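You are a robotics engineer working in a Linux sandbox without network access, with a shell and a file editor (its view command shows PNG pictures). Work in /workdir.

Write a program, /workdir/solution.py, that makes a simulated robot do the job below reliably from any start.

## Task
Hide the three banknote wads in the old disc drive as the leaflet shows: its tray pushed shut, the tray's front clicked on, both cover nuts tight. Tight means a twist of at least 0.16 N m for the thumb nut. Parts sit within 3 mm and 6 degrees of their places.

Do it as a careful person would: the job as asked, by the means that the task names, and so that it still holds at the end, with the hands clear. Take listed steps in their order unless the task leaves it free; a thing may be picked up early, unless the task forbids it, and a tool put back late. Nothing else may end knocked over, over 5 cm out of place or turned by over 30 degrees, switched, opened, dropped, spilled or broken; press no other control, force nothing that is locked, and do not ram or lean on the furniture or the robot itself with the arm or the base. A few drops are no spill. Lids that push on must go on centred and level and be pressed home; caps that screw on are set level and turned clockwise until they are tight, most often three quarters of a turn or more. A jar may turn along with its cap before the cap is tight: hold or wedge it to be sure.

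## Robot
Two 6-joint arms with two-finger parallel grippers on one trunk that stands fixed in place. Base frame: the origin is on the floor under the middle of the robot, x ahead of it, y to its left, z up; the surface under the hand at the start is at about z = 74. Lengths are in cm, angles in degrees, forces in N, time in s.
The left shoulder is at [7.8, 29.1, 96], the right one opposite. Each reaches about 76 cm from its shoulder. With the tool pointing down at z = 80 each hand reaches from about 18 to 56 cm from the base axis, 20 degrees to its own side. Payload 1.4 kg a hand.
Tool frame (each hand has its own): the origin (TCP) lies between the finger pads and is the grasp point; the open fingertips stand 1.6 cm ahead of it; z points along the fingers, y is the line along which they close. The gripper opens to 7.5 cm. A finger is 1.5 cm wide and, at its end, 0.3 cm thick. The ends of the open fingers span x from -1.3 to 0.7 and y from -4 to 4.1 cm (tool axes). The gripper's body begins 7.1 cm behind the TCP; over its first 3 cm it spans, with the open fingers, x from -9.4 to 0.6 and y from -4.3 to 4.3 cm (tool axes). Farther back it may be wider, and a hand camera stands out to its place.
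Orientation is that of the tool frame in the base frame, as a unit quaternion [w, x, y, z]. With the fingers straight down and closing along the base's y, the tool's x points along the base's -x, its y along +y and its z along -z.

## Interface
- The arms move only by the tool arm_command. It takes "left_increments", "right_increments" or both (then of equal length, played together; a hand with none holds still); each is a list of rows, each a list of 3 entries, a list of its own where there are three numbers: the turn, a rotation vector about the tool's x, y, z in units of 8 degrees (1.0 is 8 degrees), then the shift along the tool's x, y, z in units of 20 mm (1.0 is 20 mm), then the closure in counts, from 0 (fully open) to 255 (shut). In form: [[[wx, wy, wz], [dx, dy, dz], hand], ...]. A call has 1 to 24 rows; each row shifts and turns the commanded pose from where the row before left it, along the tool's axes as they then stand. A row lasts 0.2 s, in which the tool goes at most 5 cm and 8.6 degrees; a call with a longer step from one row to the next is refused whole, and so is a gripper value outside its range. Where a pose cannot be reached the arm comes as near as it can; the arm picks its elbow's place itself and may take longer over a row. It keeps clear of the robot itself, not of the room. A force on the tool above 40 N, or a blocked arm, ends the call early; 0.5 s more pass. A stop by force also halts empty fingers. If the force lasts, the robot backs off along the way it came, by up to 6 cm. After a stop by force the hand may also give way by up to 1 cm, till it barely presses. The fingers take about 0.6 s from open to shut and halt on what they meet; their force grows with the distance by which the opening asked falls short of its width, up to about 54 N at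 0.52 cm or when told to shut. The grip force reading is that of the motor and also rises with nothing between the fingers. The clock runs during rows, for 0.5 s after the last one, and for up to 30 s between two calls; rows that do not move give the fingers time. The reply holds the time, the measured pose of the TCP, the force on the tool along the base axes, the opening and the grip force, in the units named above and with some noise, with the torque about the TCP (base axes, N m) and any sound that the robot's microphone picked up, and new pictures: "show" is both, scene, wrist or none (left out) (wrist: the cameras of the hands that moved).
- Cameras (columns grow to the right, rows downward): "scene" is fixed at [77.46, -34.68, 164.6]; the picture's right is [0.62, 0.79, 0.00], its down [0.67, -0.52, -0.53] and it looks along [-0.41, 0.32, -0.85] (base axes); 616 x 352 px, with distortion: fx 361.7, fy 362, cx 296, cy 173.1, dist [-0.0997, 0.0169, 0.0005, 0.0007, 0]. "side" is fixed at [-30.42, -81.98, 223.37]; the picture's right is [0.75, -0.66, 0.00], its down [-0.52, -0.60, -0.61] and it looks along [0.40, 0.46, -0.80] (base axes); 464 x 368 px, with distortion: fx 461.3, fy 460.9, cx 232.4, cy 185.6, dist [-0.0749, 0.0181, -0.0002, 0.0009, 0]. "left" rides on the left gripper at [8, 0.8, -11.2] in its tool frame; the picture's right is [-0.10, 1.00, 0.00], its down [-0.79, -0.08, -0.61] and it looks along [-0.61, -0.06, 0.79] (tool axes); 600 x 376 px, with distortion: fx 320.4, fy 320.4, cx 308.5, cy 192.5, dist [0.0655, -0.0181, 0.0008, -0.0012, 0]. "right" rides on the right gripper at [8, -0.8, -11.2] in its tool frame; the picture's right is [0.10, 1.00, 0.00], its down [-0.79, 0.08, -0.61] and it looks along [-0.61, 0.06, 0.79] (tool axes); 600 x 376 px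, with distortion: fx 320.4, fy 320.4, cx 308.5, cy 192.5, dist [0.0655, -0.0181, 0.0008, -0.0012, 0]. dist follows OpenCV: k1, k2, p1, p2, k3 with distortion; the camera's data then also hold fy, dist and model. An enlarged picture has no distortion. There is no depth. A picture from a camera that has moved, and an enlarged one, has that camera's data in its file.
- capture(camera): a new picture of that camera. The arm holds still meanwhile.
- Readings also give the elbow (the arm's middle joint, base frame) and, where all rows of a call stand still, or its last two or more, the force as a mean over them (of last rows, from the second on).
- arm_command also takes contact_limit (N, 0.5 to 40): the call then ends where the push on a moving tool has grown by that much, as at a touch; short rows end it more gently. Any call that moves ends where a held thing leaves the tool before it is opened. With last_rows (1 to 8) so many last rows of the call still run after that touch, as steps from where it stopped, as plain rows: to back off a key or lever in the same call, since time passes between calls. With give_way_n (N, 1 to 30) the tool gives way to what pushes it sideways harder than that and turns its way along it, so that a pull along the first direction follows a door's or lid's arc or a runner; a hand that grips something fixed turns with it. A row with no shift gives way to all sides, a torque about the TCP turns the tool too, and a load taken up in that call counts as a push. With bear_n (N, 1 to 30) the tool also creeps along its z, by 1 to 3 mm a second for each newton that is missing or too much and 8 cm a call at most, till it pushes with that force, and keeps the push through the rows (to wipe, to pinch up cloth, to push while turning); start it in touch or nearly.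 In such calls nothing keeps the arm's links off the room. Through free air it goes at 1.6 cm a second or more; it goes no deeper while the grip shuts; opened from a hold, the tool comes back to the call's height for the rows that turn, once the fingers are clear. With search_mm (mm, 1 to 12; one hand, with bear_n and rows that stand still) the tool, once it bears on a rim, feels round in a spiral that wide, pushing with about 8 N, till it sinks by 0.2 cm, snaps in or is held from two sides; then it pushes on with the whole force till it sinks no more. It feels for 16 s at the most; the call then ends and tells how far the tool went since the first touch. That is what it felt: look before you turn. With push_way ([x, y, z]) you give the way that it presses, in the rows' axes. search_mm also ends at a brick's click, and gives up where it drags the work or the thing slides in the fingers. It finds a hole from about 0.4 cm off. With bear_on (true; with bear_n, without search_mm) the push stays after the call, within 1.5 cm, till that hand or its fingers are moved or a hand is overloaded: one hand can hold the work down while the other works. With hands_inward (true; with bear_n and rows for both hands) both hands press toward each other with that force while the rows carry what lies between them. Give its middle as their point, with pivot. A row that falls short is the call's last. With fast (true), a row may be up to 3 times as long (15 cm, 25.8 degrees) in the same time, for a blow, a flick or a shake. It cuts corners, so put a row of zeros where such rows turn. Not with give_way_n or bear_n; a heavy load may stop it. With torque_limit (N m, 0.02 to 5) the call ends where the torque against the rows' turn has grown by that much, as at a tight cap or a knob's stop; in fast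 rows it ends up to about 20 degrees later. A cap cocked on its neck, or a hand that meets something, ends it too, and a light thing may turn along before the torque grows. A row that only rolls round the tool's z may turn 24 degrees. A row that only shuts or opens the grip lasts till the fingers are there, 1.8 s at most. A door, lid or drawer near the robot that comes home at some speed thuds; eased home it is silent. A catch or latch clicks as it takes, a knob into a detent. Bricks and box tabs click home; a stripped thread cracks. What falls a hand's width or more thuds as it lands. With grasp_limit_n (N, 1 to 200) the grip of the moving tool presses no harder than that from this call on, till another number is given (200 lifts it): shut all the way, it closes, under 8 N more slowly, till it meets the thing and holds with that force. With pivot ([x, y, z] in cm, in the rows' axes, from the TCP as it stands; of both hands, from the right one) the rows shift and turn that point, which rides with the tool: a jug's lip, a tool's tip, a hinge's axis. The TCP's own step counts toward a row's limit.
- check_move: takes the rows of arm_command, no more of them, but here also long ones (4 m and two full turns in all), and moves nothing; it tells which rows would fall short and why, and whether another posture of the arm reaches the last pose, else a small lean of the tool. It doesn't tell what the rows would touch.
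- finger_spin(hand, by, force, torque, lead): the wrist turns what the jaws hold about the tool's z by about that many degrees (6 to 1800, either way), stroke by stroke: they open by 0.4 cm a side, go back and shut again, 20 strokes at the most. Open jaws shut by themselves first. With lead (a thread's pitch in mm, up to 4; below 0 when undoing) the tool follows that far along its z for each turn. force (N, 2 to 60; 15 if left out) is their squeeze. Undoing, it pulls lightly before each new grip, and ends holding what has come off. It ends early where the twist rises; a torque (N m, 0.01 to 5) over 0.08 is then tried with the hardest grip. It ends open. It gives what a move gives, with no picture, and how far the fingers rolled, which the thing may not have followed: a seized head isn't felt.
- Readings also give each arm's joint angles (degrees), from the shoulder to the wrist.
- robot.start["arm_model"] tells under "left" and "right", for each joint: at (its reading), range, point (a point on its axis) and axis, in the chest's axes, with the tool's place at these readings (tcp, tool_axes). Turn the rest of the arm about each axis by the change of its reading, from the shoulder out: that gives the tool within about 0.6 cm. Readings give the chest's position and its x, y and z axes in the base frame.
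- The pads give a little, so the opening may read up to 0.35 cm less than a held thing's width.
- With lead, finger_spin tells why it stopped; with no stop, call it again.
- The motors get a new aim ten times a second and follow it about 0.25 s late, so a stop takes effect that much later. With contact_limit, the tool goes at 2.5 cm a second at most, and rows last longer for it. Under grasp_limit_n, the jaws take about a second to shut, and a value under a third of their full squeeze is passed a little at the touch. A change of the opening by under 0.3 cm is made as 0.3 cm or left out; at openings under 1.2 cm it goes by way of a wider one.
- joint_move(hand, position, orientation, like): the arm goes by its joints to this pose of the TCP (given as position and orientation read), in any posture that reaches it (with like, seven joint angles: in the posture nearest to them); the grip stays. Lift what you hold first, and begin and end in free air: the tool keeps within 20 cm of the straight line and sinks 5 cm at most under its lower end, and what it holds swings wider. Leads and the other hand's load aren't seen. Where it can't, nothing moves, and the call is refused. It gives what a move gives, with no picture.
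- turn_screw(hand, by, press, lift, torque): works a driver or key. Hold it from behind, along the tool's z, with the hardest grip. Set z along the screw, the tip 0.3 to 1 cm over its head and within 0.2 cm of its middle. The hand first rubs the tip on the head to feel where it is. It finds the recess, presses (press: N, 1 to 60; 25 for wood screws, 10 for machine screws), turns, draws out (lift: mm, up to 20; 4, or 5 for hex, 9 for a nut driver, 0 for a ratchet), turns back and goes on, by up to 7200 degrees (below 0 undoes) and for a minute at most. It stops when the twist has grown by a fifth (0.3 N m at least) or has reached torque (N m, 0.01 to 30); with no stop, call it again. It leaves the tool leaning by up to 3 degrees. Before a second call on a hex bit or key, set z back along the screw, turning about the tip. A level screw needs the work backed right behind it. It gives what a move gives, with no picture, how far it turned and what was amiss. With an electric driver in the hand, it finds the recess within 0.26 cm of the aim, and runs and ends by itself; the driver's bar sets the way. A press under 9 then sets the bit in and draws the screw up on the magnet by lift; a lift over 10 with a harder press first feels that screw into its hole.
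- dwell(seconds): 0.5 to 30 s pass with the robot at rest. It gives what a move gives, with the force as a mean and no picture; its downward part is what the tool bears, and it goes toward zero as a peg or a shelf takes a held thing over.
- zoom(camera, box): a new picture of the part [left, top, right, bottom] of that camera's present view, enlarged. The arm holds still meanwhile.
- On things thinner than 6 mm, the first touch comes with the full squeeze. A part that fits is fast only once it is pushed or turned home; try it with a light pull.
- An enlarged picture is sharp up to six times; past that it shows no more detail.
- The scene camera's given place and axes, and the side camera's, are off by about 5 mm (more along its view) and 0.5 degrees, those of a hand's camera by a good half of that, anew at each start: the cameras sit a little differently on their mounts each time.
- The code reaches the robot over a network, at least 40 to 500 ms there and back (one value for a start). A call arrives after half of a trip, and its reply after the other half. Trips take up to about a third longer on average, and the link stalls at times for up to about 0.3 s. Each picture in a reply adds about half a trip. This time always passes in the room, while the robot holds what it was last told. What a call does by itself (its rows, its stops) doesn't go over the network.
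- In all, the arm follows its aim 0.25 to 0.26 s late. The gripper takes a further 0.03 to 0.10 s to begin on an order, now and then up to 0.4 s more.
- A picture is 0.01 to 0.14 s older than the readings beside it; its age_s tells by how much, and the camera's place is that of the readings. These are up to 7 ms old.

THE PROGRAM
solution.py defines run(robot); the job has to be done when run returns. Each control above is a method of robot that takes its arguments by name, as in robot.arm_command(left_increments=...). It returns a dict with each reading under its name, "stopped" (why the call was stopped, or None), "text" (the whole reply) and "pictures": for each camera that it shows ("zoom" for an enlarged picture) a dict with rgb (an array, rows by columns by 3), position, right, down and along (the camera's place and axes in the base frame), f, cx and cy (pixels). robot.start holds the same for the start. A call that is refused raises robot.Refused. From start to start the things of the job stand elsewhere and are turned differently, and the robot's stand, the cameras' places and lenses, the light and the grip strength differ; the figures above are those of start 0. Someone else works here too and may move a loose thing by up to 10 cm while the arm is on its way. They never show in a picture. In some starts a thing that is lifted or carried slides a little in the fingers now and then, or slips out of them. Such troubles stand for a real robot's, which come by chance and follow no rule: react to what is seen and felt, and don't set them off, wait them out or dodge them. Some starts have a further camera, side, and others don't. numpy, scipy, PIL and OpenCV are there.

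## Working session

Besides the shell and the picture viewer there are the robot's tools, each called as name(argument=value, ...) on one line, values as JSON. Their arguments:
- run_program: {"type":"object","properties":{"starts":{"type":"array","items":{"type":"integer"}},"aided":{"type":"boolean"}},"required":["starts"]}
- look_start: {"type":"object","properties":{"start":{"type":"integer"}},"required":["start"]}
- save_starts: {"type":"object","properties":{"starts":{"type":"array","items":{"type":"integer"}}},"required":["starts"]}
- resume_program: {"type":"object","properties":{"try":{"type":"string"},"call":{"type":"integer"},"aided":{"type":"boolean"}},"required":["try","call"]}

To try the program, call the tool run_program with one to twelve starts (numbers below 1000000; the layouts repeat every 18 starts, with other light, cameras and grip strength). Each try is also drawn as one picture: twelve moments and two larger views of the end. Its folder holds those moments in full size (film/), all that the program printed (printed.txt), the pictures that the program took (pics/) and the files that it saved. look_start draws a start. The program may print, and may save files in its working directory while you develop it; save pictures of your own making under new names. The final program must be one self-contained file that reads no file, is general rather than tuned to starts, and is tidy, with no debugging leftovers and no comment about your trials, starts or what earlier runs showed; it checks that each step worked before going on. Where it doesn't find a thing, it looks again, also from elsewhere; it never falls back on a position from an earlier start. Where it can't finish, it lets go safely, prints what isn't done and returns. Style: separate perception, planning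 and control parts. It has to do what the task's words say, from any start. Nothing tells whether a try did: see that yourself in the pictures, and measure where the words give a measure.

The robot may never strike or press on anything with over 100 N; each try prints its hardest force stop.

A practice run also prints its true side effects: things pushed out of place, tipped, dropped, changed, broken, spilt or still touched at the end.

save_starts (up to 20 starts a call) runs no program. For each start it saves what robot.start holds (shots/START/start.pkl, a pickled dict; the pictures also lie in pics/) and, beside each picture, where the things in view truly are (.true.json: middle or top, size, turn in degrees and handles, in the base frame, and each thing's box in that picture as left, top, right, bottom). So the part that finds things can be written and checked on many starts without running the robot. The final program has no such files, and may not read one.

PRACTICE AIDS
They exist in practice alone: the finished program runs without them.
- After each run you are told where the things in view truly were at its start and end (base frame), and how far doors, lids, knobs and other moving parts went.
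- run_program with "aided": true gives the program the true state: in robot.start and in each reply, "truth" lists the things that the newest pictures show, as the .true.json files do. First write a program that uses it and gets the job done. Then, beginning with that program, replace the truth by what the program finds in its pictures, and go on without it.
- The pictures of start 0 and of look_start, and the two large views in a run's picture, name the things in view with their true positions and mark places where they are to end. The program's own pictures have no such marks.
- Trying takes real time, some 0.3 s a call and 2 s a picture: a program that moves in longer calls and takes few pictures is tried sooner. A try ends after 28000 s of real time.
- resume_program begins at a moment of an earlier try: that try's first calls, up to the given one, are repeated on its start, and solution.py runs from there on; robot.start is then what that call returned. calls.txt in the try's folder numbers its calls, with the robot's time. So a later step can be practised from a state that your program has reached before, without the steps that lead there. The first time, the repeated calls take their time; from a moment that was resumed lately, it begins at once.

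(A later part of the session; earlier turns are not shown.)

```bash
cd /workdir && cat src/h_arm.py src/e_filter.py src/c_models.py
```

```text
# ======================================================================================================================
# Control
# ======================================================================================================================

class Mishap(Exception):
    """Something went otherwise than planned; the step is taken up again from what is then seen."""


class Arm:
    """Moves one arm along joint paths and knows where its tool truly is.

    Each joint's aim leads by the joint's friction. Commands are relative, so the aim is only reckoned; what the arm
    falls short by in free air, through drift or a load, goes to correct the reckoning.
    """

    PLAY = np.array([0.36, 0.85, 0.6, 0.37, 0.42, 0.38])
    ONSET = np.array([0.18, 0.05, 0.19, 0.22, 0.13, 0.15])
    EFFORT = np.array([0.24, 0.1, 0.24, 0.09, 0.07, 0.03])
    WEIGHTS = np.array([1, 1, 0.6, 0.14, 0.14, 0.2])
    STIFFNESS = np.radians([80, 80, 80, 40, 10, 10])

    def __init__(self, robot, name, world):
        start = robot.start
        chest = pose(start["chest position"], np.transpose(start["chest axes"]))
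        self.robot, self.name = robot, name
        self.kinematics = Kinematics(start["arm_model"][name], chest)
        self.filter = PoseFilter(self.kinematics, inverse(world))
        self.snapped, self.barred = False, []
        self._read(start)
        self.aim, self.closure = self.joints, 0

    def _read(self, reply):
        w, *vector = reply[self.name + "_orientation"]
        self.read_pose = pose(reply[self.name + "_position"], Rotation.from_quat([*vector, w]).as_matrix())
        self.joints = self.kinematics.solve(self.read_pose)
        self.opening, self.reply = reply[self.name + "_opening"], reply
        self.snapped |= "snap" in str(reply.get("heard"))

    @property
    def lean(self):
        return np.clip((self.aim - self.joints) / self.PLAY, -1, 1)

    @property
    def tool(self):
        return self.filter.tool(self.joints, self.lean)

    def jacobian(self, point=(0, 0, 0)):
        """The motion of a point of the tool, along the world's axes, for one degree of each joint."""
        return adjoint(pose(R=self.tool[:3, :3]) @ pose(-np.array(point))) @ self.kinematics.jacobian(self.joints)

    def send(self, aims, pace=1.0, **options):
        """Commands these joint aims one after the other."""
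        if np.min(aims, axis=0)[2] < min(self.kinematics.straight_elbow + 7, self.aim[2] - 1):
            raise self.impasse("the pose is out of reach")
        poses = [self.kinematics.forward(self.aim)]
        for aim in np.clip(aims, *(self.kinematics.limits + (0.7, -0.7)).T):
            twist = twist_between(poses[-1], self.kinematics.forward(aim))
            count = int(max(np.linalg.norm(twist[:3]) / 3.5, np.linalg.norm(twist[3:]) / 7) / pace) + 1
            poses += list(self.kinematics.forward(np.linspace(self.aim, aim, count + 1)[1:]))
            self.aim = aim
        twists = [twist_between(a, b) for a, b in zip(poses, poses[1:])]
        rows = [[list(twist[3:] / 8), list(twist[:3] / 2), self.closure] for twist in twists]
        for first in range(0, len(rows), 24):
            self._read(self.robot.arm_command(**{self.name + "_increments": rows[first:first + 24]}, **options))
            if self.reply["stopped"] or "out of reach" in self.reply["text"]:
                self.aim = self.joints
                raise Mishap(self.reply["stopped"]) if self.reply["stopped"] else self.impasse("the arm fell short")

    def impasse(self, reason):
        """A mishap that makes later plans keep away from the present posture."""
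        self.barred.append(self.joints)
        return Mishap(reason)

    def lead(self, step):
        """How far ahead of a joint its aim must lie for it to make this step."""
        return self.PLAY * np.tanh(step / self.ONSET)

    def _adapt(self, wanted, most):
        """Takes a share of what the joints are short of off the reckoned aim, more of a large lag. Returns the change."""
        size = np.linalg.norm(self.WEIGHTS * (self.jacobian() @ (wanted - self.joints)))
        change = (self.joints - wanted) * np.clip(size - 0.1, 0.25, most) / max(1.0, size)
        self.aim = self.aim + change
        return change

    def follow(self, tools, pace=1.0, free=True, **options):
        """Goes through these tool poses as far as it reaches; free tells that nothing is touched at their end."""
        postures = self.kinematics.solve(self.kinematics.forward(self.filter.joints(np.array(tools))), bend=12)
        aims, drift = [], 0.0
        for step, posture in zip(np.diff(np.vstack([self.joints, postures]), axis=0), postures):
            drift = 0.5 * drift + step
            aims.append(posture + self.lead(drift))
        self.send(aims, pace, **options)
        if free:
            self._adapt(postures[-1], 0.8)

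    def glide(self, target, pace=1.0):
        self.follow(line(self.tool, target, 1.5 * pace), pace)

    def nudge(self, offset, wrench=np.zeros(6)):
        """A small move along the world's axes with a force (N) and a torque (N m). Returns the posture meant."""
        J = self.jacobian()
        weighted = J * self.WEIGHTS[:, None]
        effort = self.EFFORT * np.exp(-np.linalg.norm(offset * self.WEIGHTS) / 0.4)
        step = np.linalg.solve(weighted.T @ weighted + np.diag(effort ** 2 + 1e-6), weighted.T @ (offset * self.WEIGHTS))
        torques = self.jacobian(PAD_MIDDLE).T @ np.r_[np.degrees(wrench[:3]) / 100, wrench[3:]]
        wanted = self.joints + step
        self.send([wanted + self.lead(step) + torques / self.STIFFNESS])
        return wanted

    @staticmethod
    def aside(offset, radius):
        """How far an offset moves the rim of a thing with this radius sideways."""
        return np.hypot(np.hypot(*offset[:2]), radius * np.radians(offset[5]))

    def settle(self, target, within=0.06, radius=3.0, tries=10):
        """Brings the tool to a nearby pose, as closely as it can in so many tries."""
        if np.linalg.norm(offset_between(self.tool, target)[:2]) > 2:
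            self.glide(target, 0.5)
        adapted = np.zeros(6)
        for count in range(11):
            offset = offset_between(self.tool, target)
            upright = abs(offset[2]) + radius * np.radians(np.hypot(*offset[3:5]))
            if self.aside(offset, radius) < within and upright < 2.2 * within:
                return
            if count >= tries and np.linalg.norm(offset[:3]) < 0.45:
                return
            if np.linalg.norm(offset[:2]) > 2.5:
                break
            offset[2] = max(offset[2], 0.7 * offset[2] - 0.15)
            adapted += self._adapt(self.nudge(offset), 0.25)
        self.aim = self.aim - adapted
        self.relax()
        raise self.impasse("the hand does not get where it should be")

    def lower(self, target, radius, within=0.08):
        """Sinks toward target in short steps, each only while over it, till it is there or blocked.

        Returns the height that is left.
        """
        stalls, side_push = 0, np.zeros(6)
        for count in range(24):
            offset = offset_between(self.tool, target)
            if offset[2] > -0.03 or stalls >= 5:
                break
            over = self.aside(offset, radius) < within * 1.04 ** count
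            if stalls:
                side_push[:2] = np.clip(0.7 * side_push[:2] + 6 * offset[:2], -3, 3)
            offset[2] = max(offset[2] - 0.05, -0.3 if over or stalls else -0.02)
            height = self.tool[2, 3]
            self.nudge(offset, side_push * (stalls > 0))
            if self.tool[2, 3] < height - 0.08:
                stalls = 0
            elif offset[2] < -0.05:
                stalls += 1
        return self.tool[2, 3] - target[2, 3]

    def push(self, target, way, most, stride=0.5):
        """Pushes toward target along a way, harder while nothing yields, up to most newtons or a snap.

        Returns the distance that is left.
        """
        force, way, snapped = 0.0, np.array(way, float), self.snapped
        for _ in range(80):
            offset = offset_between(self.tool, target)
            left = offset[:3] @ way
            if left < 0.03 or force > most or self.snapped != snapped:
                break
            step = min(left, stride)
            offset[:3] -= way * (left - step)
            self.nudge(offset, np.r_[way * force, 0, 0, 0])
            gone = left - offset_between(self.tool, target)[:3] @ way
            force = max(0.0, force + (1.0 + 0.12 * force) * np.clip(1 - gone / step, -1, 1))
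        return left

    def bear(self, target, sink, press, torque=0.0):
        """Steps toward target in all but height, sinking a little, pressing down and twisting clockwise."""
        offset = offset_between(self.tool, target)
        offset[2] = -sink
        self.nudge(offset, np.array([0, 0, -press, 0, 0, -torque]))

    def is_tied(self):
        """Whether what the hand holds stays down under a light pull."""
        start = self.tool
        for pull in (0, 1.5, 2.5, 3):
            self.bear(start, -0.13, -pull)
            if self.tool[2, 3] > start[2, 3] + 0.35:
                return False
        return True

    def turn_against(self, tools, torque):
        """Goes through these tool poses till the twist against them has grown by torque. Returns whether it did."""
        try:
            self.follow(tools, free=False, torque_limit=torque)
        except Mishap:
            return True
        return self.twist_about(apply(self.tool, PAD_MIDDLE)) > torque + 0.1

    def wring(self, point, enough):
        """Twists clockwise about the vertical through point, harder and harder. Returns the twist that is withstood."""
        start, angle, twists = self.tool, 0.0, [0.0, 0.0]
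        for torque in np.minimum(np.arange(0.25, 0.8, 0.03), 0.55):
            self.bear(flat_pose(*point, angle - 1) @ pose(-point) @ start, 0.02, 2, torque)
            angle = offset_between(start, self.tool)[5]
            twists.append(self.twist_about(point))
            if np.mean(twists[-3:]) > enough or angle < -45:
                break
        return np.mean(twists[-3:])

    def twist_about(self, point):
        """The torque on the tool about the vertical through this point."""
        force, torque = (np.array(self.reply[self.name + kind]) for kind in ("_contact_force", "_wrist_torque"))
        return torque[2] + np.cross(self.tool[:3, 3] - point, self.filter.base[:3, :3] @ force)[2] / 100

    def relax(self):
        self.send([self.joints])

    def open(self, opening):
        self.closure = int(np.clip(round(255 * (1 - opening / WIDEST)), 0, 255))
        self.send([self.aim])

    def shut(self, squeeze):
        self.closure = 255
        self.send([self.aim], grasp_limit_n=squeeze)

    def picture(self):
        """A picture from the hand's camera, with fresh readings. The joints' leads are eased so that none slips later."""
        self.send([self.aim - 0.5 * self.lean * self.PLAY], show="wrist")
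        return self.reply["pictures"][self.name]

class PoseFilter:
    """Learns from the pictures where a hand truly is, given what its motors read.

    The state holds the base's place in the world, a twist at the tool, and for each joint an offset, a gain,
    a sag under weight, a play, and a leftover that is forgotten as the arm moves on.
    """

    SPREAD = np.concatenate([(1.2, 1.2, 0.2, 0.1, 0.1, 1.0), (0.08, 0.08, 0.08, 0.25, 0.25, 0.25),
                             (1.5, 2, 2, 2.5, 2.5, 2.5), [0.7] * 6, (0.01, 0.15, 0.25, 0.5, 0.5, 0.5),
                             [0.12] * 6, (0.12, 0.12, 0.15, 0.25, 0.25, 0.25)])
    USUAL = np.array([0.0, 45, 80, 50, 90, 0])
    MEMORY = 40.0
    NOISE = spread(0.015, 0.06)

    def __init__(self, kinematics, base):
        self.kinematics, self.base = kinematics, base
        self.state, self.doubt = np.zeros(len(self.SPREAD)), np.diag(self.SPREAD ** 2)
        self.last = self.USUAL

    def _terms(self, joints, lean):
        kept = np.exp(-np.linalg.norm(joints - self.last, axis=-1, keepdims=True) / self.MEMORY)
        terms = (1.0, (joints - self.USUAL) / 57, self.kinematics.weight_torques(joints), lean, kept)
        return np.stack(np.broadcast_arrays(*terms), -2)

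    def _errors(self, joints, lean):
        return (self._terms(joints, lean) * self.state[12:].reshape(-1, 6)).sum(-2)

    def tool(self, joints, lean=0.0):
        """The tool's true pose in the world. lean tells which way each joint last moved."""
        in_base = self.kinematics.forward(joints + self._errors(joints, lean))
        return moved(self.base, self.state[:6]) @ in_base @ moved(np.eye(4), self.state[6:12])

    def joints(self, tool, lean=0.0):
        """The readings at which the tool truly has this pose."""
        in_base = inverse(moved(self.base, self.state[:6])) @ tool @ inverse(moved(np.eye(4), self.state[6:12]))
        true = self.kinematics.solve(in_base)
        return true - self._errors(true - self._errors(true, lean), lean)

    def expect(self, joints, lean):
        """Moves the filter on to this posture. Returns the tool's pose and its covariance."""
        kept = np.r_[np.ones(len(self.state) - 6), self._terms(joints, lean)[-1]]
        self.state = self.state * kept
        self.doubt = self.doubt * np.outer(kept, kept) + np.diag((1 - kept ** 2) * self.SPREAD ** 2)
        self.last = joints
        true = joints + self._errors(joints, lean)
        J = self.kinematics.jacobian(true)
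        self.H = np.hstack([adjoint(inverse(self.kinematics.forward(true))), np.eye(6),
                            *(J * term for term in self._terms(joints, lean))])
        self.expected = self.tool(joints, lean), self.H @ self.doubt @ self.H.T + self.NOISE
        return self.expected

    def follow_board(self, motion, shift, yaw):
        """Takes in that the world has moved by about this much."""
        self.base = inverse(motion) @ self.base
        self.doubt[:6, :6] += spread((shift, shift, 0), (0, 0, yaw))

    def learn(self, tool, doubt):
        """Takes in the pose and covariance that a picture made of the expected ones."""
        expected, prior = self.expected
        gain = self.doubt @ self.H.T @ np.linalg.inv(prior)
        self.state = self.state + gain @ twist_between(expected, tool)
        self.doubt = self.doubt - gain @ (prior - doubt) @ gain.T


def brackets(y, half, arm, thickness, z, colour):
    """Four corner brackets round a pocket with these half sizes."""
    boxes = []
    for a, b in CORNERS:
        inner, outer = np.array(half) * (a, b), np.add(half, thickness) * (a, b)
        boxes.append(((inner[0], outer[0]), (y + inner[1] - b * arm, y + outer[1]), z, colour))
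        boxes.append(((inner[0] - a * arm, inner[0]), (y + inner[1], y + outer[1]), z, colour))
    return boxes


def wall(x, y):
    return [(x, y, (0, 4.12), STEEL), (x, y, (4.12, 4.14), BRIGHT)]


def wad(height, colour):
    """A stack of notes: shaded sides under a brighter top note."""
    x, y = (-3.24, 3.24), (-2.54, 2.54)
    return Shape([(x, y, (0, height - 0.02), np.multiply(colour, (0.62, 0.72, 0.62))), (x, y, (height - 0.02, height), colour)])


TABLE_TOP, BOARD_THICKNESS, STAND_HEIGHT = 74.0, 0.8, 0.6
BOARD_X, BOARD_Y = (-18.48, 11.48), (-43.0, 37.0)
POCKETS, STUDS, STUD_TOP = (-4.4, 2.6), [(-5.2, 8.7), (5.2, 8.7)], 5.1
THREAD_LENGTH, THREAD_PITCH = 0.6, 0.1
TRAY_TRAVEL, TRAY_MIDDLE, TRAY_FACE = 12.5, -3.12, -10.0

BOARD = Shape([(BOARD_X, BOARD_Y, (-BOARD_THICKNESS, -0.02), WOOD),
               (np.add(BOARD_X, (0.56, -0.56)), np.add(BOARD_Y, (0.56, -0.56)), (-0.1, 0), BLUE),
               *(((a * 7.35, a * 8.15), (b * 7.6, b * 10.05), (0, 0.8), WOOD) for a, b in CORNERS),
               *(((a * 5.4, a * 8.15), (b * 10.05, b * 10.85), (0, 0.8), WOOD) for a, b in CORNERS)])
DRIVE = Shape([((-7.3, 7.3), (-10, 10), (0, 0.26), STEEL), *wall((-7.3, 7.3), (9.73, 10)),
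               *(box for a in SIDES for box in wall((a * 7.03, a * 7.3), (-10, 10))),
               *(((a * 6.23, a * 7.03), (-9.9, 4.2), (2.47, 2.72), BLACK) for a in SIDES),
               *(box for y in POCKETS for box in brackets(y, (3.36, 2.66), 1.2, 0.25, (0.26, 0.81), BLACK))],
              [*((a * 4.8, y, 0.49, (0.26, 1.5), BLACK) for a in SIDES for y in (-7.8, 6.6)),
               (-4.8, 6.6, 0.2, (1.5, 2.0), BLACK), (4.8, -7.8, 0.2, (1.5, 2.0), BLACK),
               *((x, y, 0.68, (0.26, 4.2), BLACK) for x, y in STUDS),
               *((x, y, 0.29, (4.2, STUD_TOP), BRIGHT) for x, y in STUDS)])
TRAY = Shape([((-6.39, 6.39), (TRAY_FACE, 3.77), (2.82, 3.64), BLACK),
              ((-4, 4), (-10.9, TRAY_FACE), (2.84, 3.04), BLACK)],
             [(a * 3.0, -10.55, 0.21, (3.04, 3.85), BLACK) for a in SIDES], [(0, TRAY_MIDDLE, 6.13, (3.0, 3.64))])
TRAY_BED = Shape(brackets(TRAY_MIDDLE, (3.33, 2.62), 0.97, 0.25, (3.05, 3.35), BLACK),
                 [(0, TRAY_MIDDLE, 5.6, (3.02, 3.05), BEIGE)])
THICK_WAD, SLIM_WAD = wad(1.07, NOTE_GREEN), wad(0.58, NOTE_YELLOW)
CARD = Shape([((-5.6, 5.6), (-8, 8), (0, 0.17), GREEN),
              *(((a * 0.8, a * 2.8), (-a * 3.81, -a * 5.81), (0.17, 0.33), BLACK) for a in SIDES),
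              *(((a * 3.53, a * 4.19), (a * 3.04, a * 5.59), (0.17, 0.56), WHITE) for a in SIDES)],
             [(0, 0, 1.4, (0.17, 1.1), GREEN), (0, 0, 1.4, (1.1, 1.12), BRIGHT)],
             [(a * 4.8, -a * 7.2, 0.3, (0, 0.17)) for a in SIDES])
COVER = Shape([((-7.56, 7.56), (-10.12, 10.12), (1.2, 1.4), BEIGE), ((-0.91, 0.91), (-4.04, 4.29), (1.4, 2.58), BLACK),
               *(((a * 7.35, a * 7.56), (-10.12, 10.12), (0, 1.2), BEIGE) for a in SIDES),
               ((-7.56, 7.56), (9.91, 10.12), (0, 1.2), BEIGE)],
              bores=[(x, 8.59, 0.41, (1.2, 1.4)) for x, _ in STUDS])
FRONT = Shape([((0.45, 0.6), (-7.15, 7.15), (-0.76, 0.76), BLACK), ((-0.6, 0.45), (-4.12, 4.12), (-0.4, 0.76), BLACK),
               *(((-0.6, 0.45), (a * 4.12, a * 7.15), (-0.76, 0.76), BLACK) for a in SIDES),
               ((0.6, 0.61), (-6, 6), (-0.11, 0.11), BRIGHT)],
              [(-0.1, a * 3.0, 0.27, z, HOLE) for a in SIDES for z in ((-0.405, -0.4), (0.76, 0.765))])
NUT = Shape(cylinders=[(0, 0, 0.62, (0, 0.4), BRASS), (0, 0, 1.16, (0.4, 1.39), BRASS), (0, 0, 0.33, (1.46, 1.47), BLACK)])
UPRIGHT, UPSIDE_DOWN = pose((0, 0, 0.76)), pose((0, 0, 0.76), turn(y=180))
FACE_UP, FACE_DOWN = pose((0, 0, 0.6), turn(y=-90)), pose((0, 0, 0.6), turn(y=90))
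GROUND = Shape([((-300, 300), (-300, 300), (-1.0, -0.9), BLUE)])

# A finger in tool axes, with y counted outward from its pad: its outline seen from the hand's camera, and
# cross sections given as z, front x, back x and thickness.
FINGER_OUTLINE = np.array([(0.7, 2.42, -5.4), (0.68, 0.74, -1.35), (0.64, 0.27, 1.4), (0.64, 0, 1.4),
                           (-0.46, 0, 1.4), (-1.72, 0, 0.01), (-2.55, 0.06, -0.9), (-4.12, 0.17, -2.7)])
FINGER_SECTIONS = np.array([(1.53, 0.64, -0.46, 0.27), (-1.35, 0.68, -2.95, 0.74), (-5.4, 0.7, -7.2, 2.42),
                            (-7.1, 0.7, -9.4, 3.0)])
HAND_POINTS = np.vstack([grid((-9.4, -4.4, 0.6), (-4.3, 0, 4.3), (-7.1, -10.1)),
                         grid((6.0,), (-3, 0, 3), (-12.5,)), grid((10.0,), (-3, 0, 3), (-9.5, -12.5))])
HAND_OUTLINE = np.vstack([grid((0.6,), (-4, 4), (1.5,)), grid((-8, -4.4, 0.6), (-5.9, 5.9), (-4, -10)),
                          grid((9.6,), (-3, 3), (-10.5, -12.5))])
PAD_MIDDLE, CAMERA_PLACE = np.array([0.0, 0.0, 1.1]), np.array([8.0, 0.0, -11.2])
WIDEST = 7.49


def finger_points(opening, side, heights):
    """Corners of one finger's cross sections at these places along the tool."""
    front, back, thickness = (np.interp(-heights, -FINGER_SECTIONS[:, 0], column) for column in FINGER_SECTIONS.T[1:])
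    return np.vstack([np.c_[back + (front - back) * share, side * (opening / 2 + thickness * out), heights]
                      for share in (0, 0.5, 1) for out in (0, 1)])


def gripper_points(opening):
    heights = np.r_[FINGER_SECTIONS[0, 0] - np.arange(10) * 0.5, -4.2, -5.4]
    return np.vstack([*(finger_points(opening, side, heights) for side in SIDES), HAND_POINTS])


def room_from_trunk(tools):
    """How far a hand at these poses (base frame) stays from the robot's bench and from the arms' columns on it."""
    x, y, z = np.moveaxis(tools[:, :3, :3] @ HAND_OUTLINE.T + tools[:, :3, 3:], 1, 0)
    return np.minimum(np.maximum(x - 17.3, z - 85.5), np.maximum(np.hypot(x - 6, abs(y) - 30) - 6.6, z - 103.3)).min(1)


class Kinematics:
    """One arm: a turning base, three parallel joints and two wrist joints whose axes cross."""

    def __init__(self, model, chest):
        self.used = [k for k, (low, high) in enumerate(model["range"]) if high > low]
        self.limits = np.array(model["range"])[self.used]
        self.zero = np.array(model["at"])[self.used]
        self.axes = unit(np.array(model["axis"])[self.used]) @ chest[:3, :3].T
        self.points = apply(chest, np.array(model["point"])[self.used])
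        self.tool = chest @ pose(model["tcp"], Rotation.from_matrix(np.transpose(model["tool_axes"])).as_matrix())
        straight = np.r_[self.zero[:4], self.limits[4].mean(), self.zero[5]]
        (self.tool, self.axes, self.points), self.zero = self.chain(straight), straight
        self.wrist = self.points[5] + self.axes[5] * ((self.points[4] - self.points[5]) @ self.axes[5])
        self.out = np.cross(self.axes[1], UP)
        links = np.diff(np.vstack([self.points[:4], self.wrist]), axis=0)
        self.links = links @ self.out - 1j * links[:, 2]
        self.straight_elbow = self.zero[2] - np.degrees(np.angle(self.links[2] / self.links[1]))

    def chain(self, joints):
        """The tool's pose, the joints' axes and a point on each, for one posture or an array of them."""
        angles = np.radians(joints - self.zero)
        turns = Rotation.from_rotvec((self.axes * angles[..., None]).reshape(-1, 3)).as_matrix()
        links = np.zeros((*angles.shape, 4, 4))
        links[..., :3, :3], links[..., 3, 3] = turns.reshape(*angles.shape, 3, 3), 1
        links[..., :3, 3] = self.points - np.einsum("...ij,...j->...i", links[..., :3, :3], self.points)
        for k in range(1, 6):
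            links[..., k, :, :] = links[..., k - 1, :, :] @ links[..., k, :, :]
        axes, points = (np.einsum("...ij,...j->...i", links[..., :3, :3], v) for v in (self.axes, self.points))
        return links[..., 5, :, :] @ self.tool, axes, points + links[..., :3, 3]

    def forward(self, joints):
        return self.chain(joints)[0]

    def jacobian(self, joints):
        """The tool's twist, along its own axes, for one degree of each joint."""
        tool, axes, points = self.chain(joints)
        return np.vstack([tool[:3, :3].T @ np.radians(np.cross(axes, tool[:3, 3] - points)).T, tool[:3, :3].T @ axes.T])

    def solve(self, tool, bend=0.0):
        """Joint angles for one tool pose or an array of them. Rather than bend the elbow less, the arm falls short."""
        motion = tool.reshape(-1, 4, 4) @ inverse(self.tool)
        wrist = motion[:, :3, :3] @ self.wrist + motion[:, :3, 3] - self.points[0]
        base = np.arctan2(wrist @ np.cross(self.axes[0], self.out), wrist @ self.out)
        frame = self.axes[[4, 1, 5]]
        rest = Rotation.from_rotvec(-base[:, None] * self.axes[0]).as_matrix() @ motion[:, :3, :3]
        pitch, swing, roll = Rotation.from_matrix(frame @ rest @ frame.T).as_euler("YXZ").T
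        offset, upper, fore, hand = self.links
        span = np.hypot(wrist[:, 0], wrist[:, 1]) - 1j * wrist[:, 2] - offset - hand * np.exp(1j * pitch)
        cosine = (abs(span) ** 2 - abs(upper) ** 2 - abs(fore) ** 2) / (2 * abs(upper * fore))
        elbow = np.arccos(np.clip(cosine, -1, np.cos(np.radians(bend)))) - np.angle(fore / upper)
        shoulder = np.angle(span / (upper + fore * np.exp(1j * elbow)))
        joints = self.zero + np.degrees(np.c_[base, shoulder, elbow, pitch - shoulder - elbow, swing, roll])
        middle = self.limits.mean(1)
        return (middle + wrap(joints - middle)).reshape(*tool.shape[:-2], 6)

    def room(self, joints):
        """How far, in degrees, the postures are from each joint's limit or from a straight elbow."""
        low = np.where(np.arange(6) == 2, self.straight_elbow + 14, self.limits[:, 0])
        return np.minimum(joints - low, self.limits[:, 1] - joints)

    def weight_torques(self, joints):
        """Rough torques (N m) of the links' weights about the joints."""
        tool, axes, points = self.chain(joints)
        masses = ((1, 1.2, points[..., 1:3, :].mean(-2)), (2, 1.0, points[..., 2:4, :].mean(-2)),
                  (3, 0.4, points[..., 3, :]), (5, 1.0, tool[..., :3, :] @ (-4.4, 0, -13, 1)))
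        return sum(0.0981 * mass * (np.cross(centre[..., None, :] - points, -UP) * axes).sum(-1) * (np.arange(6) <= link)
                   for link, mass, centre in masses)
```

```bash
cd /workdir && cat src/d_track.py src/b_shape.py
```

```text
# ======================================================================================================================
# Perception
# ======================================================================================================================

class Body:
    """A shape with a pose, in the world or (when held) in the hand. With a spread, a fit may move it."""

    def __init__(self, shape, place=None, spread=None, held=False):
        self.shape, self.spread, self.held = shape, spread, held
        self.pose = np.eye(4) if place is None else place
        self.match, self.seen, self.doubt = 0.0, 0.0, spread

    @property
    def evidence(self):
        return (self.match - 0.45) * self.seen

    def corners(self):
        return apply(self.pose, self.shape.corners)

    def edges(self, view, scene):
        """The outline points that the view should show, with the colour step expected across each."""
        to_camera = view.to_camera(self)
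        points, strides, outs = self.shape.outline(inverse(to_camera)[:3, 3])
        local = apply(to_camera, points)
        shown = (local[:, 2] > 3) & view.shows(view.pixels(local))
        local, points, strides, outs = local[shown], points[shown], strides[shown], outs[shown]
        rays = unit(local)
        across = unit(np.cross(rays, strides @ to_camera[:3, :3].T))
        across *= np.sign((across * (outs @ to_camera[:3, :3].T)).sum(1, keepdims=True))
        probes = [rays + across * offset / view.focal[0] for offset in (-0.01, -1.3, 1.3)]
        depth, colour = view.cast(scene, unit(np.vstack(probes)), self)
        on_edge, inside, outside = colour.reshape(3, -1, 3)
        contrast = (outside - inside) / (outside + inside + 30)
        keep = abs(depth[:len(rays)] + view.FAVOUR - np.linalg.norm(local, axis=1)) < 0.12
        keep &= (np.linalg.norm(contrast, axis=1) > 0.13) & (abs(on_edge - inside).sum(1) < 1)
        grey = contrast.mean(1, keepdims=True)
        hue = np.linalg.norm(contrast - grey, axis=1, keepdims=True)
        coloured = hue > 0.7 * abs(grey)
        contrast = unit(np.stack([contrast - 0.85 * grey * coloured, contrast - grey * (~coloured & (hue > 0.13))], 1))
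        if self.shape is NUT:
            contrast[np.isfinite(view.cast([self], unit(probes[2]))[0])] = unit(np.outer(SIDES[::-1], np.ones(3)))
        return Edges(self, points[keep], strides[keep], outs[keep], contrast[keep])


class Fingers(Body):
    """The two dark fingers, as the camera of their own hand sees them."""

    def __init__(self, opening, spread):
        super().__init__(None, None, spread, held=True)
        self.opening = opening

    def edges(self, view, scene):
        points, strides, outs = [], [], []
        for side in SIDES:
            outline = (FINGER_OUTLINE + (0, self.opening / 2, 0)) * (1, side, 1)
            for start, end in zip(outline, outline[1:]):
                count = max(1, int(np.linalg.norm(end - start) / 0.2))
                for share in (np.arange(count) + 0.5) / count:
                    points.append(start + (end - start) * share)
                    strides.append((end - start) / count * 2)
                    outs.append(side * unit(np.cross(points[-1] - view.mount[:3, 3], end - start)))
        return Edges(self, np.array(points), np.array(strides), np.array(outs), unit(np.ones((len(points), 2, 3))))


class View:
    """One picture, freed of distortion, and the pose of what carries the camera."""

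    FAVOUR = 0.15

    def __init__(self, picture, carrier, mount=None):
        self.focal = np.array([picture["f"], picture.get("fy", picture["f"])])
        self.centre = np.array([picture["cx"], picture["cy"]])
        self.rgb = picture["rgb"].astype(np.float32)
        self.usable = np.ones(self.rgb.shape[:2], np.uint8)
        if picture.get("dist") is not None:
            lens = np.array([[self.focal[0], 0, self.centre[0]], [0, self.focal[1], self.centre[1]], [0, 0, 1]])
            source = cv2.initUndistortRectifyMap(lens, np.array(picture["dist"]), None, lens,
                                                 self.usable.shape[::-1], cv2.CV_32FC1)
            self.rgb = cv2.remap(self.rgb, *source, cv2.INTER_CUBIC, borderMode=cv2.BORDER_REPLICATE)
            self.usable = cv2.erode(cv2.remap(self.usable, *source, cv2.INTER_NEAREST), np.ones((5, 5)))
        self.smooth = cv2.GaussianBlur(np.maximum(self.rgb, 0), (0, 0), 0.7)
        self.carrier, self.mount = carrier, np.eye(4) if mount is None else mount
        self.doubt, self.maps, self.smaller = None, None, {}

    @property
    def camera(self):
        return self.carrier @ self.mount

    def reduced(self, factor):
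        """The same view with fewer pixels."""
        if factor <= 1:
            return self
        if factor not in self.smaller:
            height, width = np.array(self.usable.shape) // factor
            rgb, usable = (cv2.resize(image[:height * factor, :width * factor], (width, height),
                                      interpolation=cv2.INTER_AREA) for image in (self.rgb, self.usable))
            (f, fy), (cx, cy) = self.focal / factor, (self.centre + 0.5) / factor - 0.5
            self.smaller[factor] = View({"rgb": rgb, "f": f, "fy": fy, "cx": cx, "cy": cy}, self.carrier, self.mount)
            self.smaller[factor].usable = usable
        self.smaller[factor].carrier = self.carrier
        return self.smaller[factor]

    def pixels(self, local):
        return np.clip(local[..., :2] / np.maximum(local[..., 2:], 1e-3), -3, 3) * self.focal + self.centre

    def to_camera(self, body):
        return inverse(self.mount if body.held else self.camera) @ body.pose

    def sample(self, pixels):
        return cv2.remap(self.smooth, pixels.astype(np.float32), None, cv2.INTER_LINEAR)

    def shows(self, pixels):
        column, row = np.round(pixels[..., 0]).astype(int), np.round(pixels[..., 1]).astype(int)
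        height, width = self.usable.shape
        inside = (column > 1) & (column < width - 2) & (row > 1) & (row < height - 2)
        return inside & (self.usable[row * inside, column * inside] > 0)

    def share_shown(self, body):
        return self.shows(self.pixels(apply(self.to_camera(body), body.shape.points))).mean()

    def hull(self, local, margin=0.0):
        """A mask of the hull of these points (camera axes)."""
        mask, local = np.zeros_like(self.usable), local[local[:, 2] > 0.3]
        if len(local) > 2:
            outline = cv2.convexHull(np.round(self.pixels(local)).astype(np.int32))
            cv2.fillConvexPoly(mask, outline, 1)
            cv2.polylines(mask, [outline], True, 1, max(1, int(2 * margin * self.focal[0] / 320)))
        return mask

    def likeness(self, earlier, body):
        """How well the fine detail on a held body agrees with that in an earlier view of the same camera."""
        mask = self.hull(apply(self.to_camera(body), body.shape.points)) & self.usable & earlier.usable
        mask = cv2.erode(mask, np.ones((9, 9))) > 0
        now, before = (unit((cv2.GaussianBlur(image, (0, 0), 0.8) - cv2.GaussianBlur(image, (0, 0), 2.0))[mask].ravel())
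                       for image in (np.log(self.smooth + 8), np.log(earlier.smooth + 8)))
        return now @ before

    def hide(self, local, margin):
        self.usable[self.hull(local, margin) > 0] = 0

    def hide_fingers(self, to_camera, opening, margin):
        for side, k in itertools.product(SIDES, range(len(FINGER_SECTIONS) - 1)):
            self.hide(apply(to_camera, finger_points(opening, side, FINGER_SECTIONS[k:k + 2, 0])), margin)

    def hide_gripper(self, opening):
        self.hide_fingers(inverse(self.mount), opening, 2.5)
        self.hide(apply(inverse(self.mount), grid((-9.4, 0.6), (-9, 9), (-5.8, -12))), 2.5)

    def hide_other_hand(self, tool, opening):
        self.hide_fingers(inverse(self.camera) @ tool, opening, 8)
        self.hide(apply(inverse(self.camera) @ tool, grid(np.linspace(-9.4, 0.6, 5), (-5, 0, 5), np.linspace(-6, -30, 7))), 8)

    def cast(self, bodies, rays, favoured=None):
        """Depth and colour along each ray. A favoured body shows even where it has sunk a little into another."""
        depth, colour = np.full(len(rays), np.inf), np.tile(np.array(TABLE, float), (len(rays), 1))
        for body in bodies:
            back = inverse(self.to_camera(body))
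            distance, found = body.shape.cast(back[:3, 3], rays @ back[:3, :3].T)
            distance = distance - self.FAVOUR * (body is favoured)
            nearer = distance < depth
            depth[nearer], colour[nearer] = distance[nearer], found[nearer]
        return depth, colour

    def colours(self, body, points, scene):
        """The colours at these points of a body, and which of the points can be seen."""
        local = apply(self.to_camera(body), points)
        pixels = self.pixels(local)
        free = self.cast(scene, unit(local))[0] > np.linalg.norm(local, axis=1) - 0.15
        return self.sample(pixels[None])[0], self.shows(pixels) & free

    def scan(self, edges, shifts):
        """How well the edges fit, at a coarse scale, after each of these shifts (camera axes)."""
        self.maps = self.maps or EdgeMaps(self)
        total, weights = np.zeros(len(shifts), np.float32), 5.0
        for e in edges:
            _, normals, weight = e.in_picture(self)
            for k, point in enumerate(apply(self.to_camera(e.body), e.points)):
                total += self.maps.strength(self.pixels(point + shifts), normals[k], e.contrast[k, 0]) * weight[k]
            weights += weight.sum()
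        return total / weights


class EdgeMaps:
    """For each direction and colour step, how strong an edge lies near each place of a view."""

    CELL, UNSEEN = 3, 0.08

    def __init__(self, view):
        self.usable, self.maps = view.usable > 0, {}
        level = cv2.blur(view.smooth, (7, 7)) + 15
        self.slopes = [cv2.Sobel(view.smooth, cv2.CV_32F, *way) / 4 / level for way in ((1, 0), (0, 1))]

    def strength(self, pixels, normal, contrast):
        key = (round(np.arctan2(normal[1], normal[0]) * 8 / np.pi) % 16, *np.round(contrast * 2.2))
        if key not in self.maps:
            gx, gy = (cv2.transform(slope, np.float32([unit(np.array(key[1:]))])) for slope in self.slopes)
            c, s = np.float32([np.cos(key[0] * np.pi / 8), np.sin(key[0] * np.pi / 8)])
            strength = np.maximum(gx * c + gy * s - 1.5 * abs(gy * c - gx * s) - 0.03, 0)
            strength = np.where(self.usable, strength / (strength + 0.12), np.float32(self.UNSEEN))
            strength = cv2.blur(cv2.dilate(strength, np.ones((self.CELL, self.CELL))), (self.CELL, self.CELL))
            self.maps[key] = np.pad(strength[1::self.CELL, 1::self.CELL], 1, constant_values=self.UNSEEN)
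        coarse = self.maps[key]
        cells = np.clip((pixels + 0.5) / self.CELL + 1, 0, np.subtract(coarse.shape[::-1], 1)).astype(int)
        return coarse[cells[:, 1], cells[:, 0]]


class Edges:
    """Outline points of a body, each with the stride to the next, the way out and the colour step that way.

    Two steps are given for each, since shade and the gleam of metal may turn the brightness round.
    """

    def __init__(self, body, points, strides, outs, contrast):
        self.body, self.points, self.strides, self.outs, self.contrast = body, points, strides, outs, contrast

    def thinned(self, count):
        keep = slice(None, None, len(self.points) // count + 1)
        return Edges(self.body, self.points[keep], self.strides[keep] * keep.step, self.outs[keep], self.contrast[keep])

    def in_picture(self, view):
        """Pixels, outward normals and weights of the points."""
        to_camera = view.to_camera(self.body)
        pixels = view.pixels(apply(to_camera, self.points))
        along = (view.pixels(apply(to_camera, self.points + self.strides * 0.1)) - pixels) * 10
        normals = unit(along[:, ::-1] * (1, -1))
        out = view.pixels(apply(to_camera, self.points + self.outs * 0.01)) - pixels
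        normals *= np.where((out * normals).sum(1, keepdims=True) < 0, -1, 1)
        return pixels, normals, np.minimum(1.0, np.linalg.norm(along, axis=1) / 6)

    def search(self, view, reach):
        """Finds the edge across each point. Returns the found pixels, the normals and a weight for each."""
        pixels, normals, weights = self.in_picture(view)
        if not len(pixels):
            return pixels, normals, weights
        span = np.arange(-int(2 * reach) - 3, int(2 * reach) + 4)
        line = pixels[:, None] + normals[:, None] * span[:, None]
        sideways = normals[:, None, ::-1] * (1.2, -1.2)
        profile = sum(view.sample(line + sideways * k) for k in (-1, 0, 1)) / 3
        level = cv2.blur(profile, (9, 1), borderType=cv2.BORDER_REPLICATE)[:, 1:-1] + 15
        slope = (profile[:, 2:] - profile[:, :-2]) * view.shows(line)[:, 1:-1, None]
        sharp = (slope @ self.contrast.transpose(0, 2, 1)).max(2)
        strength = (slope / level @ self.contrast.transpose(0, 2, 1)).max(2)[:, 1:-1]
        left, middle, right = sharp[:, :-2], sharp[:, 1:-1], sharp[:, 2:]
        peak = (middle >= left) & (middle > right) & (strength > 0.05) & (middle > 4)
        score = peak * strength / (strength * peak + 0.25) * np.exp(-0.5 * (span[2:-2] / reach) ** 2)
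        best = (np.arange(len(pixels)), score.argmax(1))
        offset = span[2:-2][best[1]] + (right - left)[best] / np.maximum(2 * (2 * middle - left - right)[best], 1e-6)
        found = peak[best] * np.minimum(1.0, strength[best] / 0.2)
        return pixels + normals * (offset * peak[best])[:, None], normals, weights * found


def track(view, bodies, carrier_spread, reaches=(8, 5, 3, 2, 1.5), others=(), expected=None):
    """Fits the camera's carrier and all movable bodies to the edges in a view; others only hide things.

    expected holds the poses that the spreads refer to, carrier first, if the fit is to begin elsewhere.
    """
    scene = [body for body in (*bodies, *others) if body.shape is not None]
    movable = [body for body in bodies if body.spread is not None]
    expected = expected or [view.carrier] + [body.pose for body in movable]
    weights = [np.linalg.inv(s) for s in [carrier_spread] + [body.spread for body in movable]]
    size = 6 * len(expected)
    for number, reach in enumerate(reaches):
        if number % 2 == 0:
            edges = [body.edges(view, scene) for body in bodies]
        found = [e.search(view, reach) for e in edges]
        for softness in (1.0, 0.6, 0.4):
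            H, g = np.zeros((size, size)), np.zeros(size)
            for k, now in enumerate([view.carrier] + [body.pose for body in movable]):
                H[6 * k:6 * k + 6, 6 * k:6 * k + 6] = weights[k]
                g[6 * k:6 * k + 6] = weights[k] @ twist_between(now, expected[k])
            for e, (targets, normals, weight) in zip(edges, found):
                to_camera = view.to_camera(e.body)
                local = apply(to_camera, e.points)
                miss = ((targets - view.pixels(local)) * normals).sum(1)
                pull = normals * view.focal / local[:, 2:]
                pull = np.c_[pull, -(pull * local[:, :2]).sum(1) / local[:, 2]]
                in_camera = np.c_[pull, np.radians(np.cross(local, pull))]
                J = np.zeros((len(miss), size))
                if not e.body.held:
                    J[:, :6] = -in_camera @ adjoint(inverse(view.mount))
                if e.body.spread is not None:
                    k = 6 * movable.index(e.body) + 6
                    J[:, k:k + 6] = in_camera @ adjoint(to_camera)
                weight = weight / (1 + (miss / (reach * softness)) ** 2) ** 2 / (1.0 + 0.4 * reach) ** 2
                H += J.T @ (J * weight[:, None])
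                g += J.T @ (miss * weight)
            step = np.linalg.solve(H, g)
            view.carrier = moved(view.carrier, step[:6])
            for k, body in enumerate(movable, 1):
                body.pose = moved(body.pose, step[6 * k:6 * k + 6])
    doubt = np.linalg.inv(H)
    view.doubt = doubt[:6, :6]
    for k, body in enumerate(movable, 1):
        body.doubt = doubt[6 * k:6 * k + 6, 6 * k:6 * k + 6]
    for e, (targets, normals, weight) in zip(edges, found):
        pixels, _, full = e.in_picture(view)
        close = np.exp(-0.5 * (((targets - pixels) * normals).sum(1) / (0.6 + view.focal[0] / 800)) ** 2)
        e.body.seen = full.sum()
        e.body.match = (weight * close).sum() / (full.sum() + 2)
    return overall_match(bodies)


def overall_match(bodies):
    return sum(body.match * body.seen for body in bodies) / (sum(body.seen for body in bodies) + 5)


def peaks(scores, places, count, apart):
    """Indices of the best scores whose places lie apart from each other."""
    found, scores = [], np.array(scores, float)
    while len(found) < count and scores.max() > 0:
        found.append(scores.argmax())
        scores[np.linalg.norm(places - places[found[-1]], axis=1) < apart] = 0
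    return found


def register(view, bodies, carrier_spread, reach, turns, others=(), heights=(-0.6, 0.6), coarse=1, tries=4):
    """Like track, for a camera whose pose is only roughly known: searches over turns and shifts first."""
    prior, places = view.carrier, [body.pose for body in bodies]
    expected = [prior] + [body.pose for body in bodies if body.spread is not None]
    small = view.reduced(coarse)
    edges = [body.edges(small, [*bodies, *others]) for body in bodies if not body.held]
    points = np.vstack([apply(e.body.pose, e.points) for e in edges])
    if len(points) < 10:
        return 0.0
    middle = np.median(points, axis=0)
    step = 3 * np.linalg.norm(middle - view.camera[:3, 3]) / small.focal[0]
    shifts = grid(steps(reach, step), steps(reach, step), heights)
    guesses = []
    for angle in turns:
        small.carrier = pose(middle, turn(z=angle)) @ pose(-middle) @ prior
        scores = small.scan(edges, -shifts @ small.camera[:3, :3])
        guesses += [(scores[k], shifted(small.carrier, shifts[k])) for k in peaks(scores, shifts[:, :2], 2, 2.5 * step)]

    def fit(on, guess, reaches):
        on.carrier = guess
        for body, place in zip(bodies, places):
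            body.pose = place
        return track(on, bodies, carrier_spread, reaches, others, expected), on.carrier

    fits = [fit(small, guess, (7, 5, 3, 2)) for _, guess in sorted(guesses, key=lambda g: -g[0])[:tries]]
    return fit(view, max(fits, key=lambda f: f[0])[1], (5, 3, 2, 1.5))[0]


def camera_pose(picture):
    axes = np.c_[picture["right"], picture["down"], picture["along"]]
    return pose(picture["position"], Rotation.from_matrix(axes).as_matrix())


def find_mount(picture, mount, opening):
    """The camera's true place on the hand, from where it sees the fingers, and how well they match."""
    view = View(picture, np.eye(4), mount)
    fingers = Fingers(opening, spread(0.5, 0.35))
    shifts = grid(steps(1.1, 0.1), steps(1.1, 0.1), steps(1.4, 0.2))
    scores = view.scan([fingers.edges(view, [])], shifts)
    fits = []
    for k in peaks(scores, shifts, 3, 0.35):
        fingers.pose = pose(mount[:3, :3] @ shifts[k])
        match = track(view, [fingers], spread(1, 1), (5, 3, 2, 1.5), expected=[view.carrier, np.eye(4)])
        fits.append((inverse(fingers.pose) @ mount, match))
    return max(fits, key=lambda f: f[1])


# ======================================================================================================================
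# Models
# ======================================================================================================================

HOLE, BLACK, STEEL, BRIGHT = (8, 8, 8), (36, 37, 38), (135, 138, 142), (200, 203, 206)
BLUE, WOOD, TABLE = (66, 94, 130), (180, 138, 88), (142, 144, 148)
BEIGE, WHITE, BRASS = (172, 168, 160), (215, 212, 200), (120, 92, 32)
GREEN, NOTE_GREEN, NOTE_YELLOW = (42, 112, 70), (165, 195, 125), (225, 222, 160)


class Shape:
    """Coloured boxes and upright cylinders, less upright bores."""

    def __init__(self, boxes=(), cylinders=(), bores=()):
        self.low = np.array([[min(r) for r in b[:3]] for b in boxes], float).reshape(-1, 3)
        self.high = np.array([[max(r) for r in b[:3]] for b in boxes], float).reshape(-1, 3)
        self.cylinders = np.array([(x, y, r, *z) for x, y, r, z, _ in cylinders], float).reshape(-1, 5)
        self.bores = np.array([(x, y, r, *z) for x, y, r, z in bores], float).reshape(-1, 5)
        self.colours = np.array([part[-1] for part in (*boxes, *cylinders)], float)
        self._sample_edges()
        self.corners = grid(*np.c_[self.points.min(0), self.points.max(0)])

    def _sample_edges(self):
        rows, axes = [], np.eye(3)
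        for low, high in zip(self.low, self.high):
            size, middle = high - low, (high + low) / 2
            for along in range(3):
                if size[along] < 0.25:
                    continue
                a, b = (along + 1) % 3, (along + 2) % 3
                count = int(np.clip(np.sqrt(size[along]) * 5 - 1.4, 1, 60) + size[along] / 2)
                for sa, sb, t in itertools.product((-1, 1), (-1, 1), (np.arange(count) + 1) / (count + 1) - 0.5):
                    point = middle + size * (axes[along] * t + (axes[a] * sa + axes[b] * sb) / 2)
                    rows.append((point, axes[along] * size[along] / count, axes[a] * sa, axes[b] * sb))
        for rings, side in ((self.cylinders, 1), (self.bores, -1)):
            for x, y, r, z0, z1 in rings:
                count = int(np.sqrt(r) * 8) * 4
                stride = max(0.2, 2 * np.pi * r / count)
                for angle in np.arange(count) * 2 * np.pi / count:
                    out = np.array([np.cos(angle), np.sin(angle), 0])
                    for z, cap in ((z0, -UP), (z1, UP)):
                        rows.append(((x, y, z) + out * r, np.cross(UP, out) * stride, out * side, cap))
        self.points, self.strides, self.face_a, self.face_b = (np.array(column, float) for column in zip(*rows))

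    def outline(self, eye):
        """Points on the outline of each part as seen from eye, the stride along it and the way out of the part."""
        sight = eye - self.points
        facing_a, facing_b = (sight * self.face_a).sum(1) > 0, (sight * self.face_b).sum(1) > 0
        keep = facing_a != facing_b
        points, strides, outs = [self.points[keep]], [self.strides[keep]], [(self.face_a + self.face_b)[keep]]
        for x, y, r, z0, z1 in self.cylinders:
            toward = eye[:2] - (x, y)
            if z1 - z0 > 0.35 and np.hypot(*toward) > 1.5 * r:
                count = int((z1 - z0) / 0.25)
                for side in (-1, 1):
                    angle = np.arctan2(toward[1], toward[0]) + side * np.arccos(r / np.hypot(*toward))
                    out = np.array([np.cos(angle), np.sin(angle), 0])
                    points.append((x, y, 0) + out * r + np.outer(np.linspace(z0, z1, count + 2)[1:-1], UP))
                    strides.append(np.tile(UP * 0.25, (count, 1)))
                    outs.append(np.tile(out, (count, 1)))
        return np.vstack(points), np.vstack(strides), np.vstack(outs)

    @staticmethod
    def _through_rings(rings, eye, rays):
        offset, rays = eye[:2] - rings[:, :2], rays.astype(float)
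        a = (rays[:, :2] ** 2).sum(1)[:, None] + 1e-12
        b = rays[:, :2] @ offset.T
        square = b * b - a * ((offset ** 2).sum(1) - rings[:, 2] ** 2)
        root = np.sqrt(np.maximum(square, 0))
        z0, z1 = (rings[:, 3] - eye[2]) / rays[:, 2:], (rings[:, 4] - eye[2]) / rays[:, 2:]
        enter = np.maximum((-b - root) / a, np.minimum(z0, z1))
        return np.where(square > 0, enter, np.inf), np.minimum((-b + root) / a, np.maximum(z0, z1))

    def cast(self, eye, rays):
        """Distance to the first surface along each ray, and its colour."""
        rays = np.where(abs(rays) < 1e-7, 1e-7, rays).astype(np.float32)
        enter, leave = -np.inf, np.inf
        for axis in range(3):
            a = np.float32(self.low[:, axis] - eye[axis]) / rays[:, axis, None]
            b = np.float32(self.high[:, axis] - eye[axis]) / rays[:, axis, None]
            enter, leave = np.maximum(enter, np.minimum(a, b)), np.minimum(leave, np.maximum(a, b))
        rings = self._through_rings(self.cylinders, eye, rays)
        enter, leave = np.hstack([enter, rings[0]]), np.hstack([leave, rings[1]])
        for start, end in zip(*(t.T[:, :, None] for t in self._through_rings(self.bores, eye, rays))):
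            enter = np.where((enter > start - 1e-3) & (enter < end), end + 1e-3, enter)
        depth = np.where((enter < leave) & (enter > 0), enter, np.inf)
        return depth.min(1), self.colours[depth.argmin(1)]

    def distance(self, points):
        """Signed distance from each point to the shape, measured along the axes."""
        def to_rings(rings):
            aside = np.linalg.norm(points[:, None, :2] - rings[:, :2], axis=2) - rings[:, 2]
            return np.maximum(aside, np.maximum(rings[:, 3] - points[:, 2:], points[:, 2:] - rings[:, 4]))

        to_boxes = np.maximum(self.low - points[:, None], points[:, None] - self.high).max(2)
        nearest = np.hstack([to_boxes, to_rings(self.cylinders)]).min(1)
        return np.maximum(nearest, -to_rings(self.bores + (0, 0, 0, 0, 9)).min(1, initial=np.inf))
```

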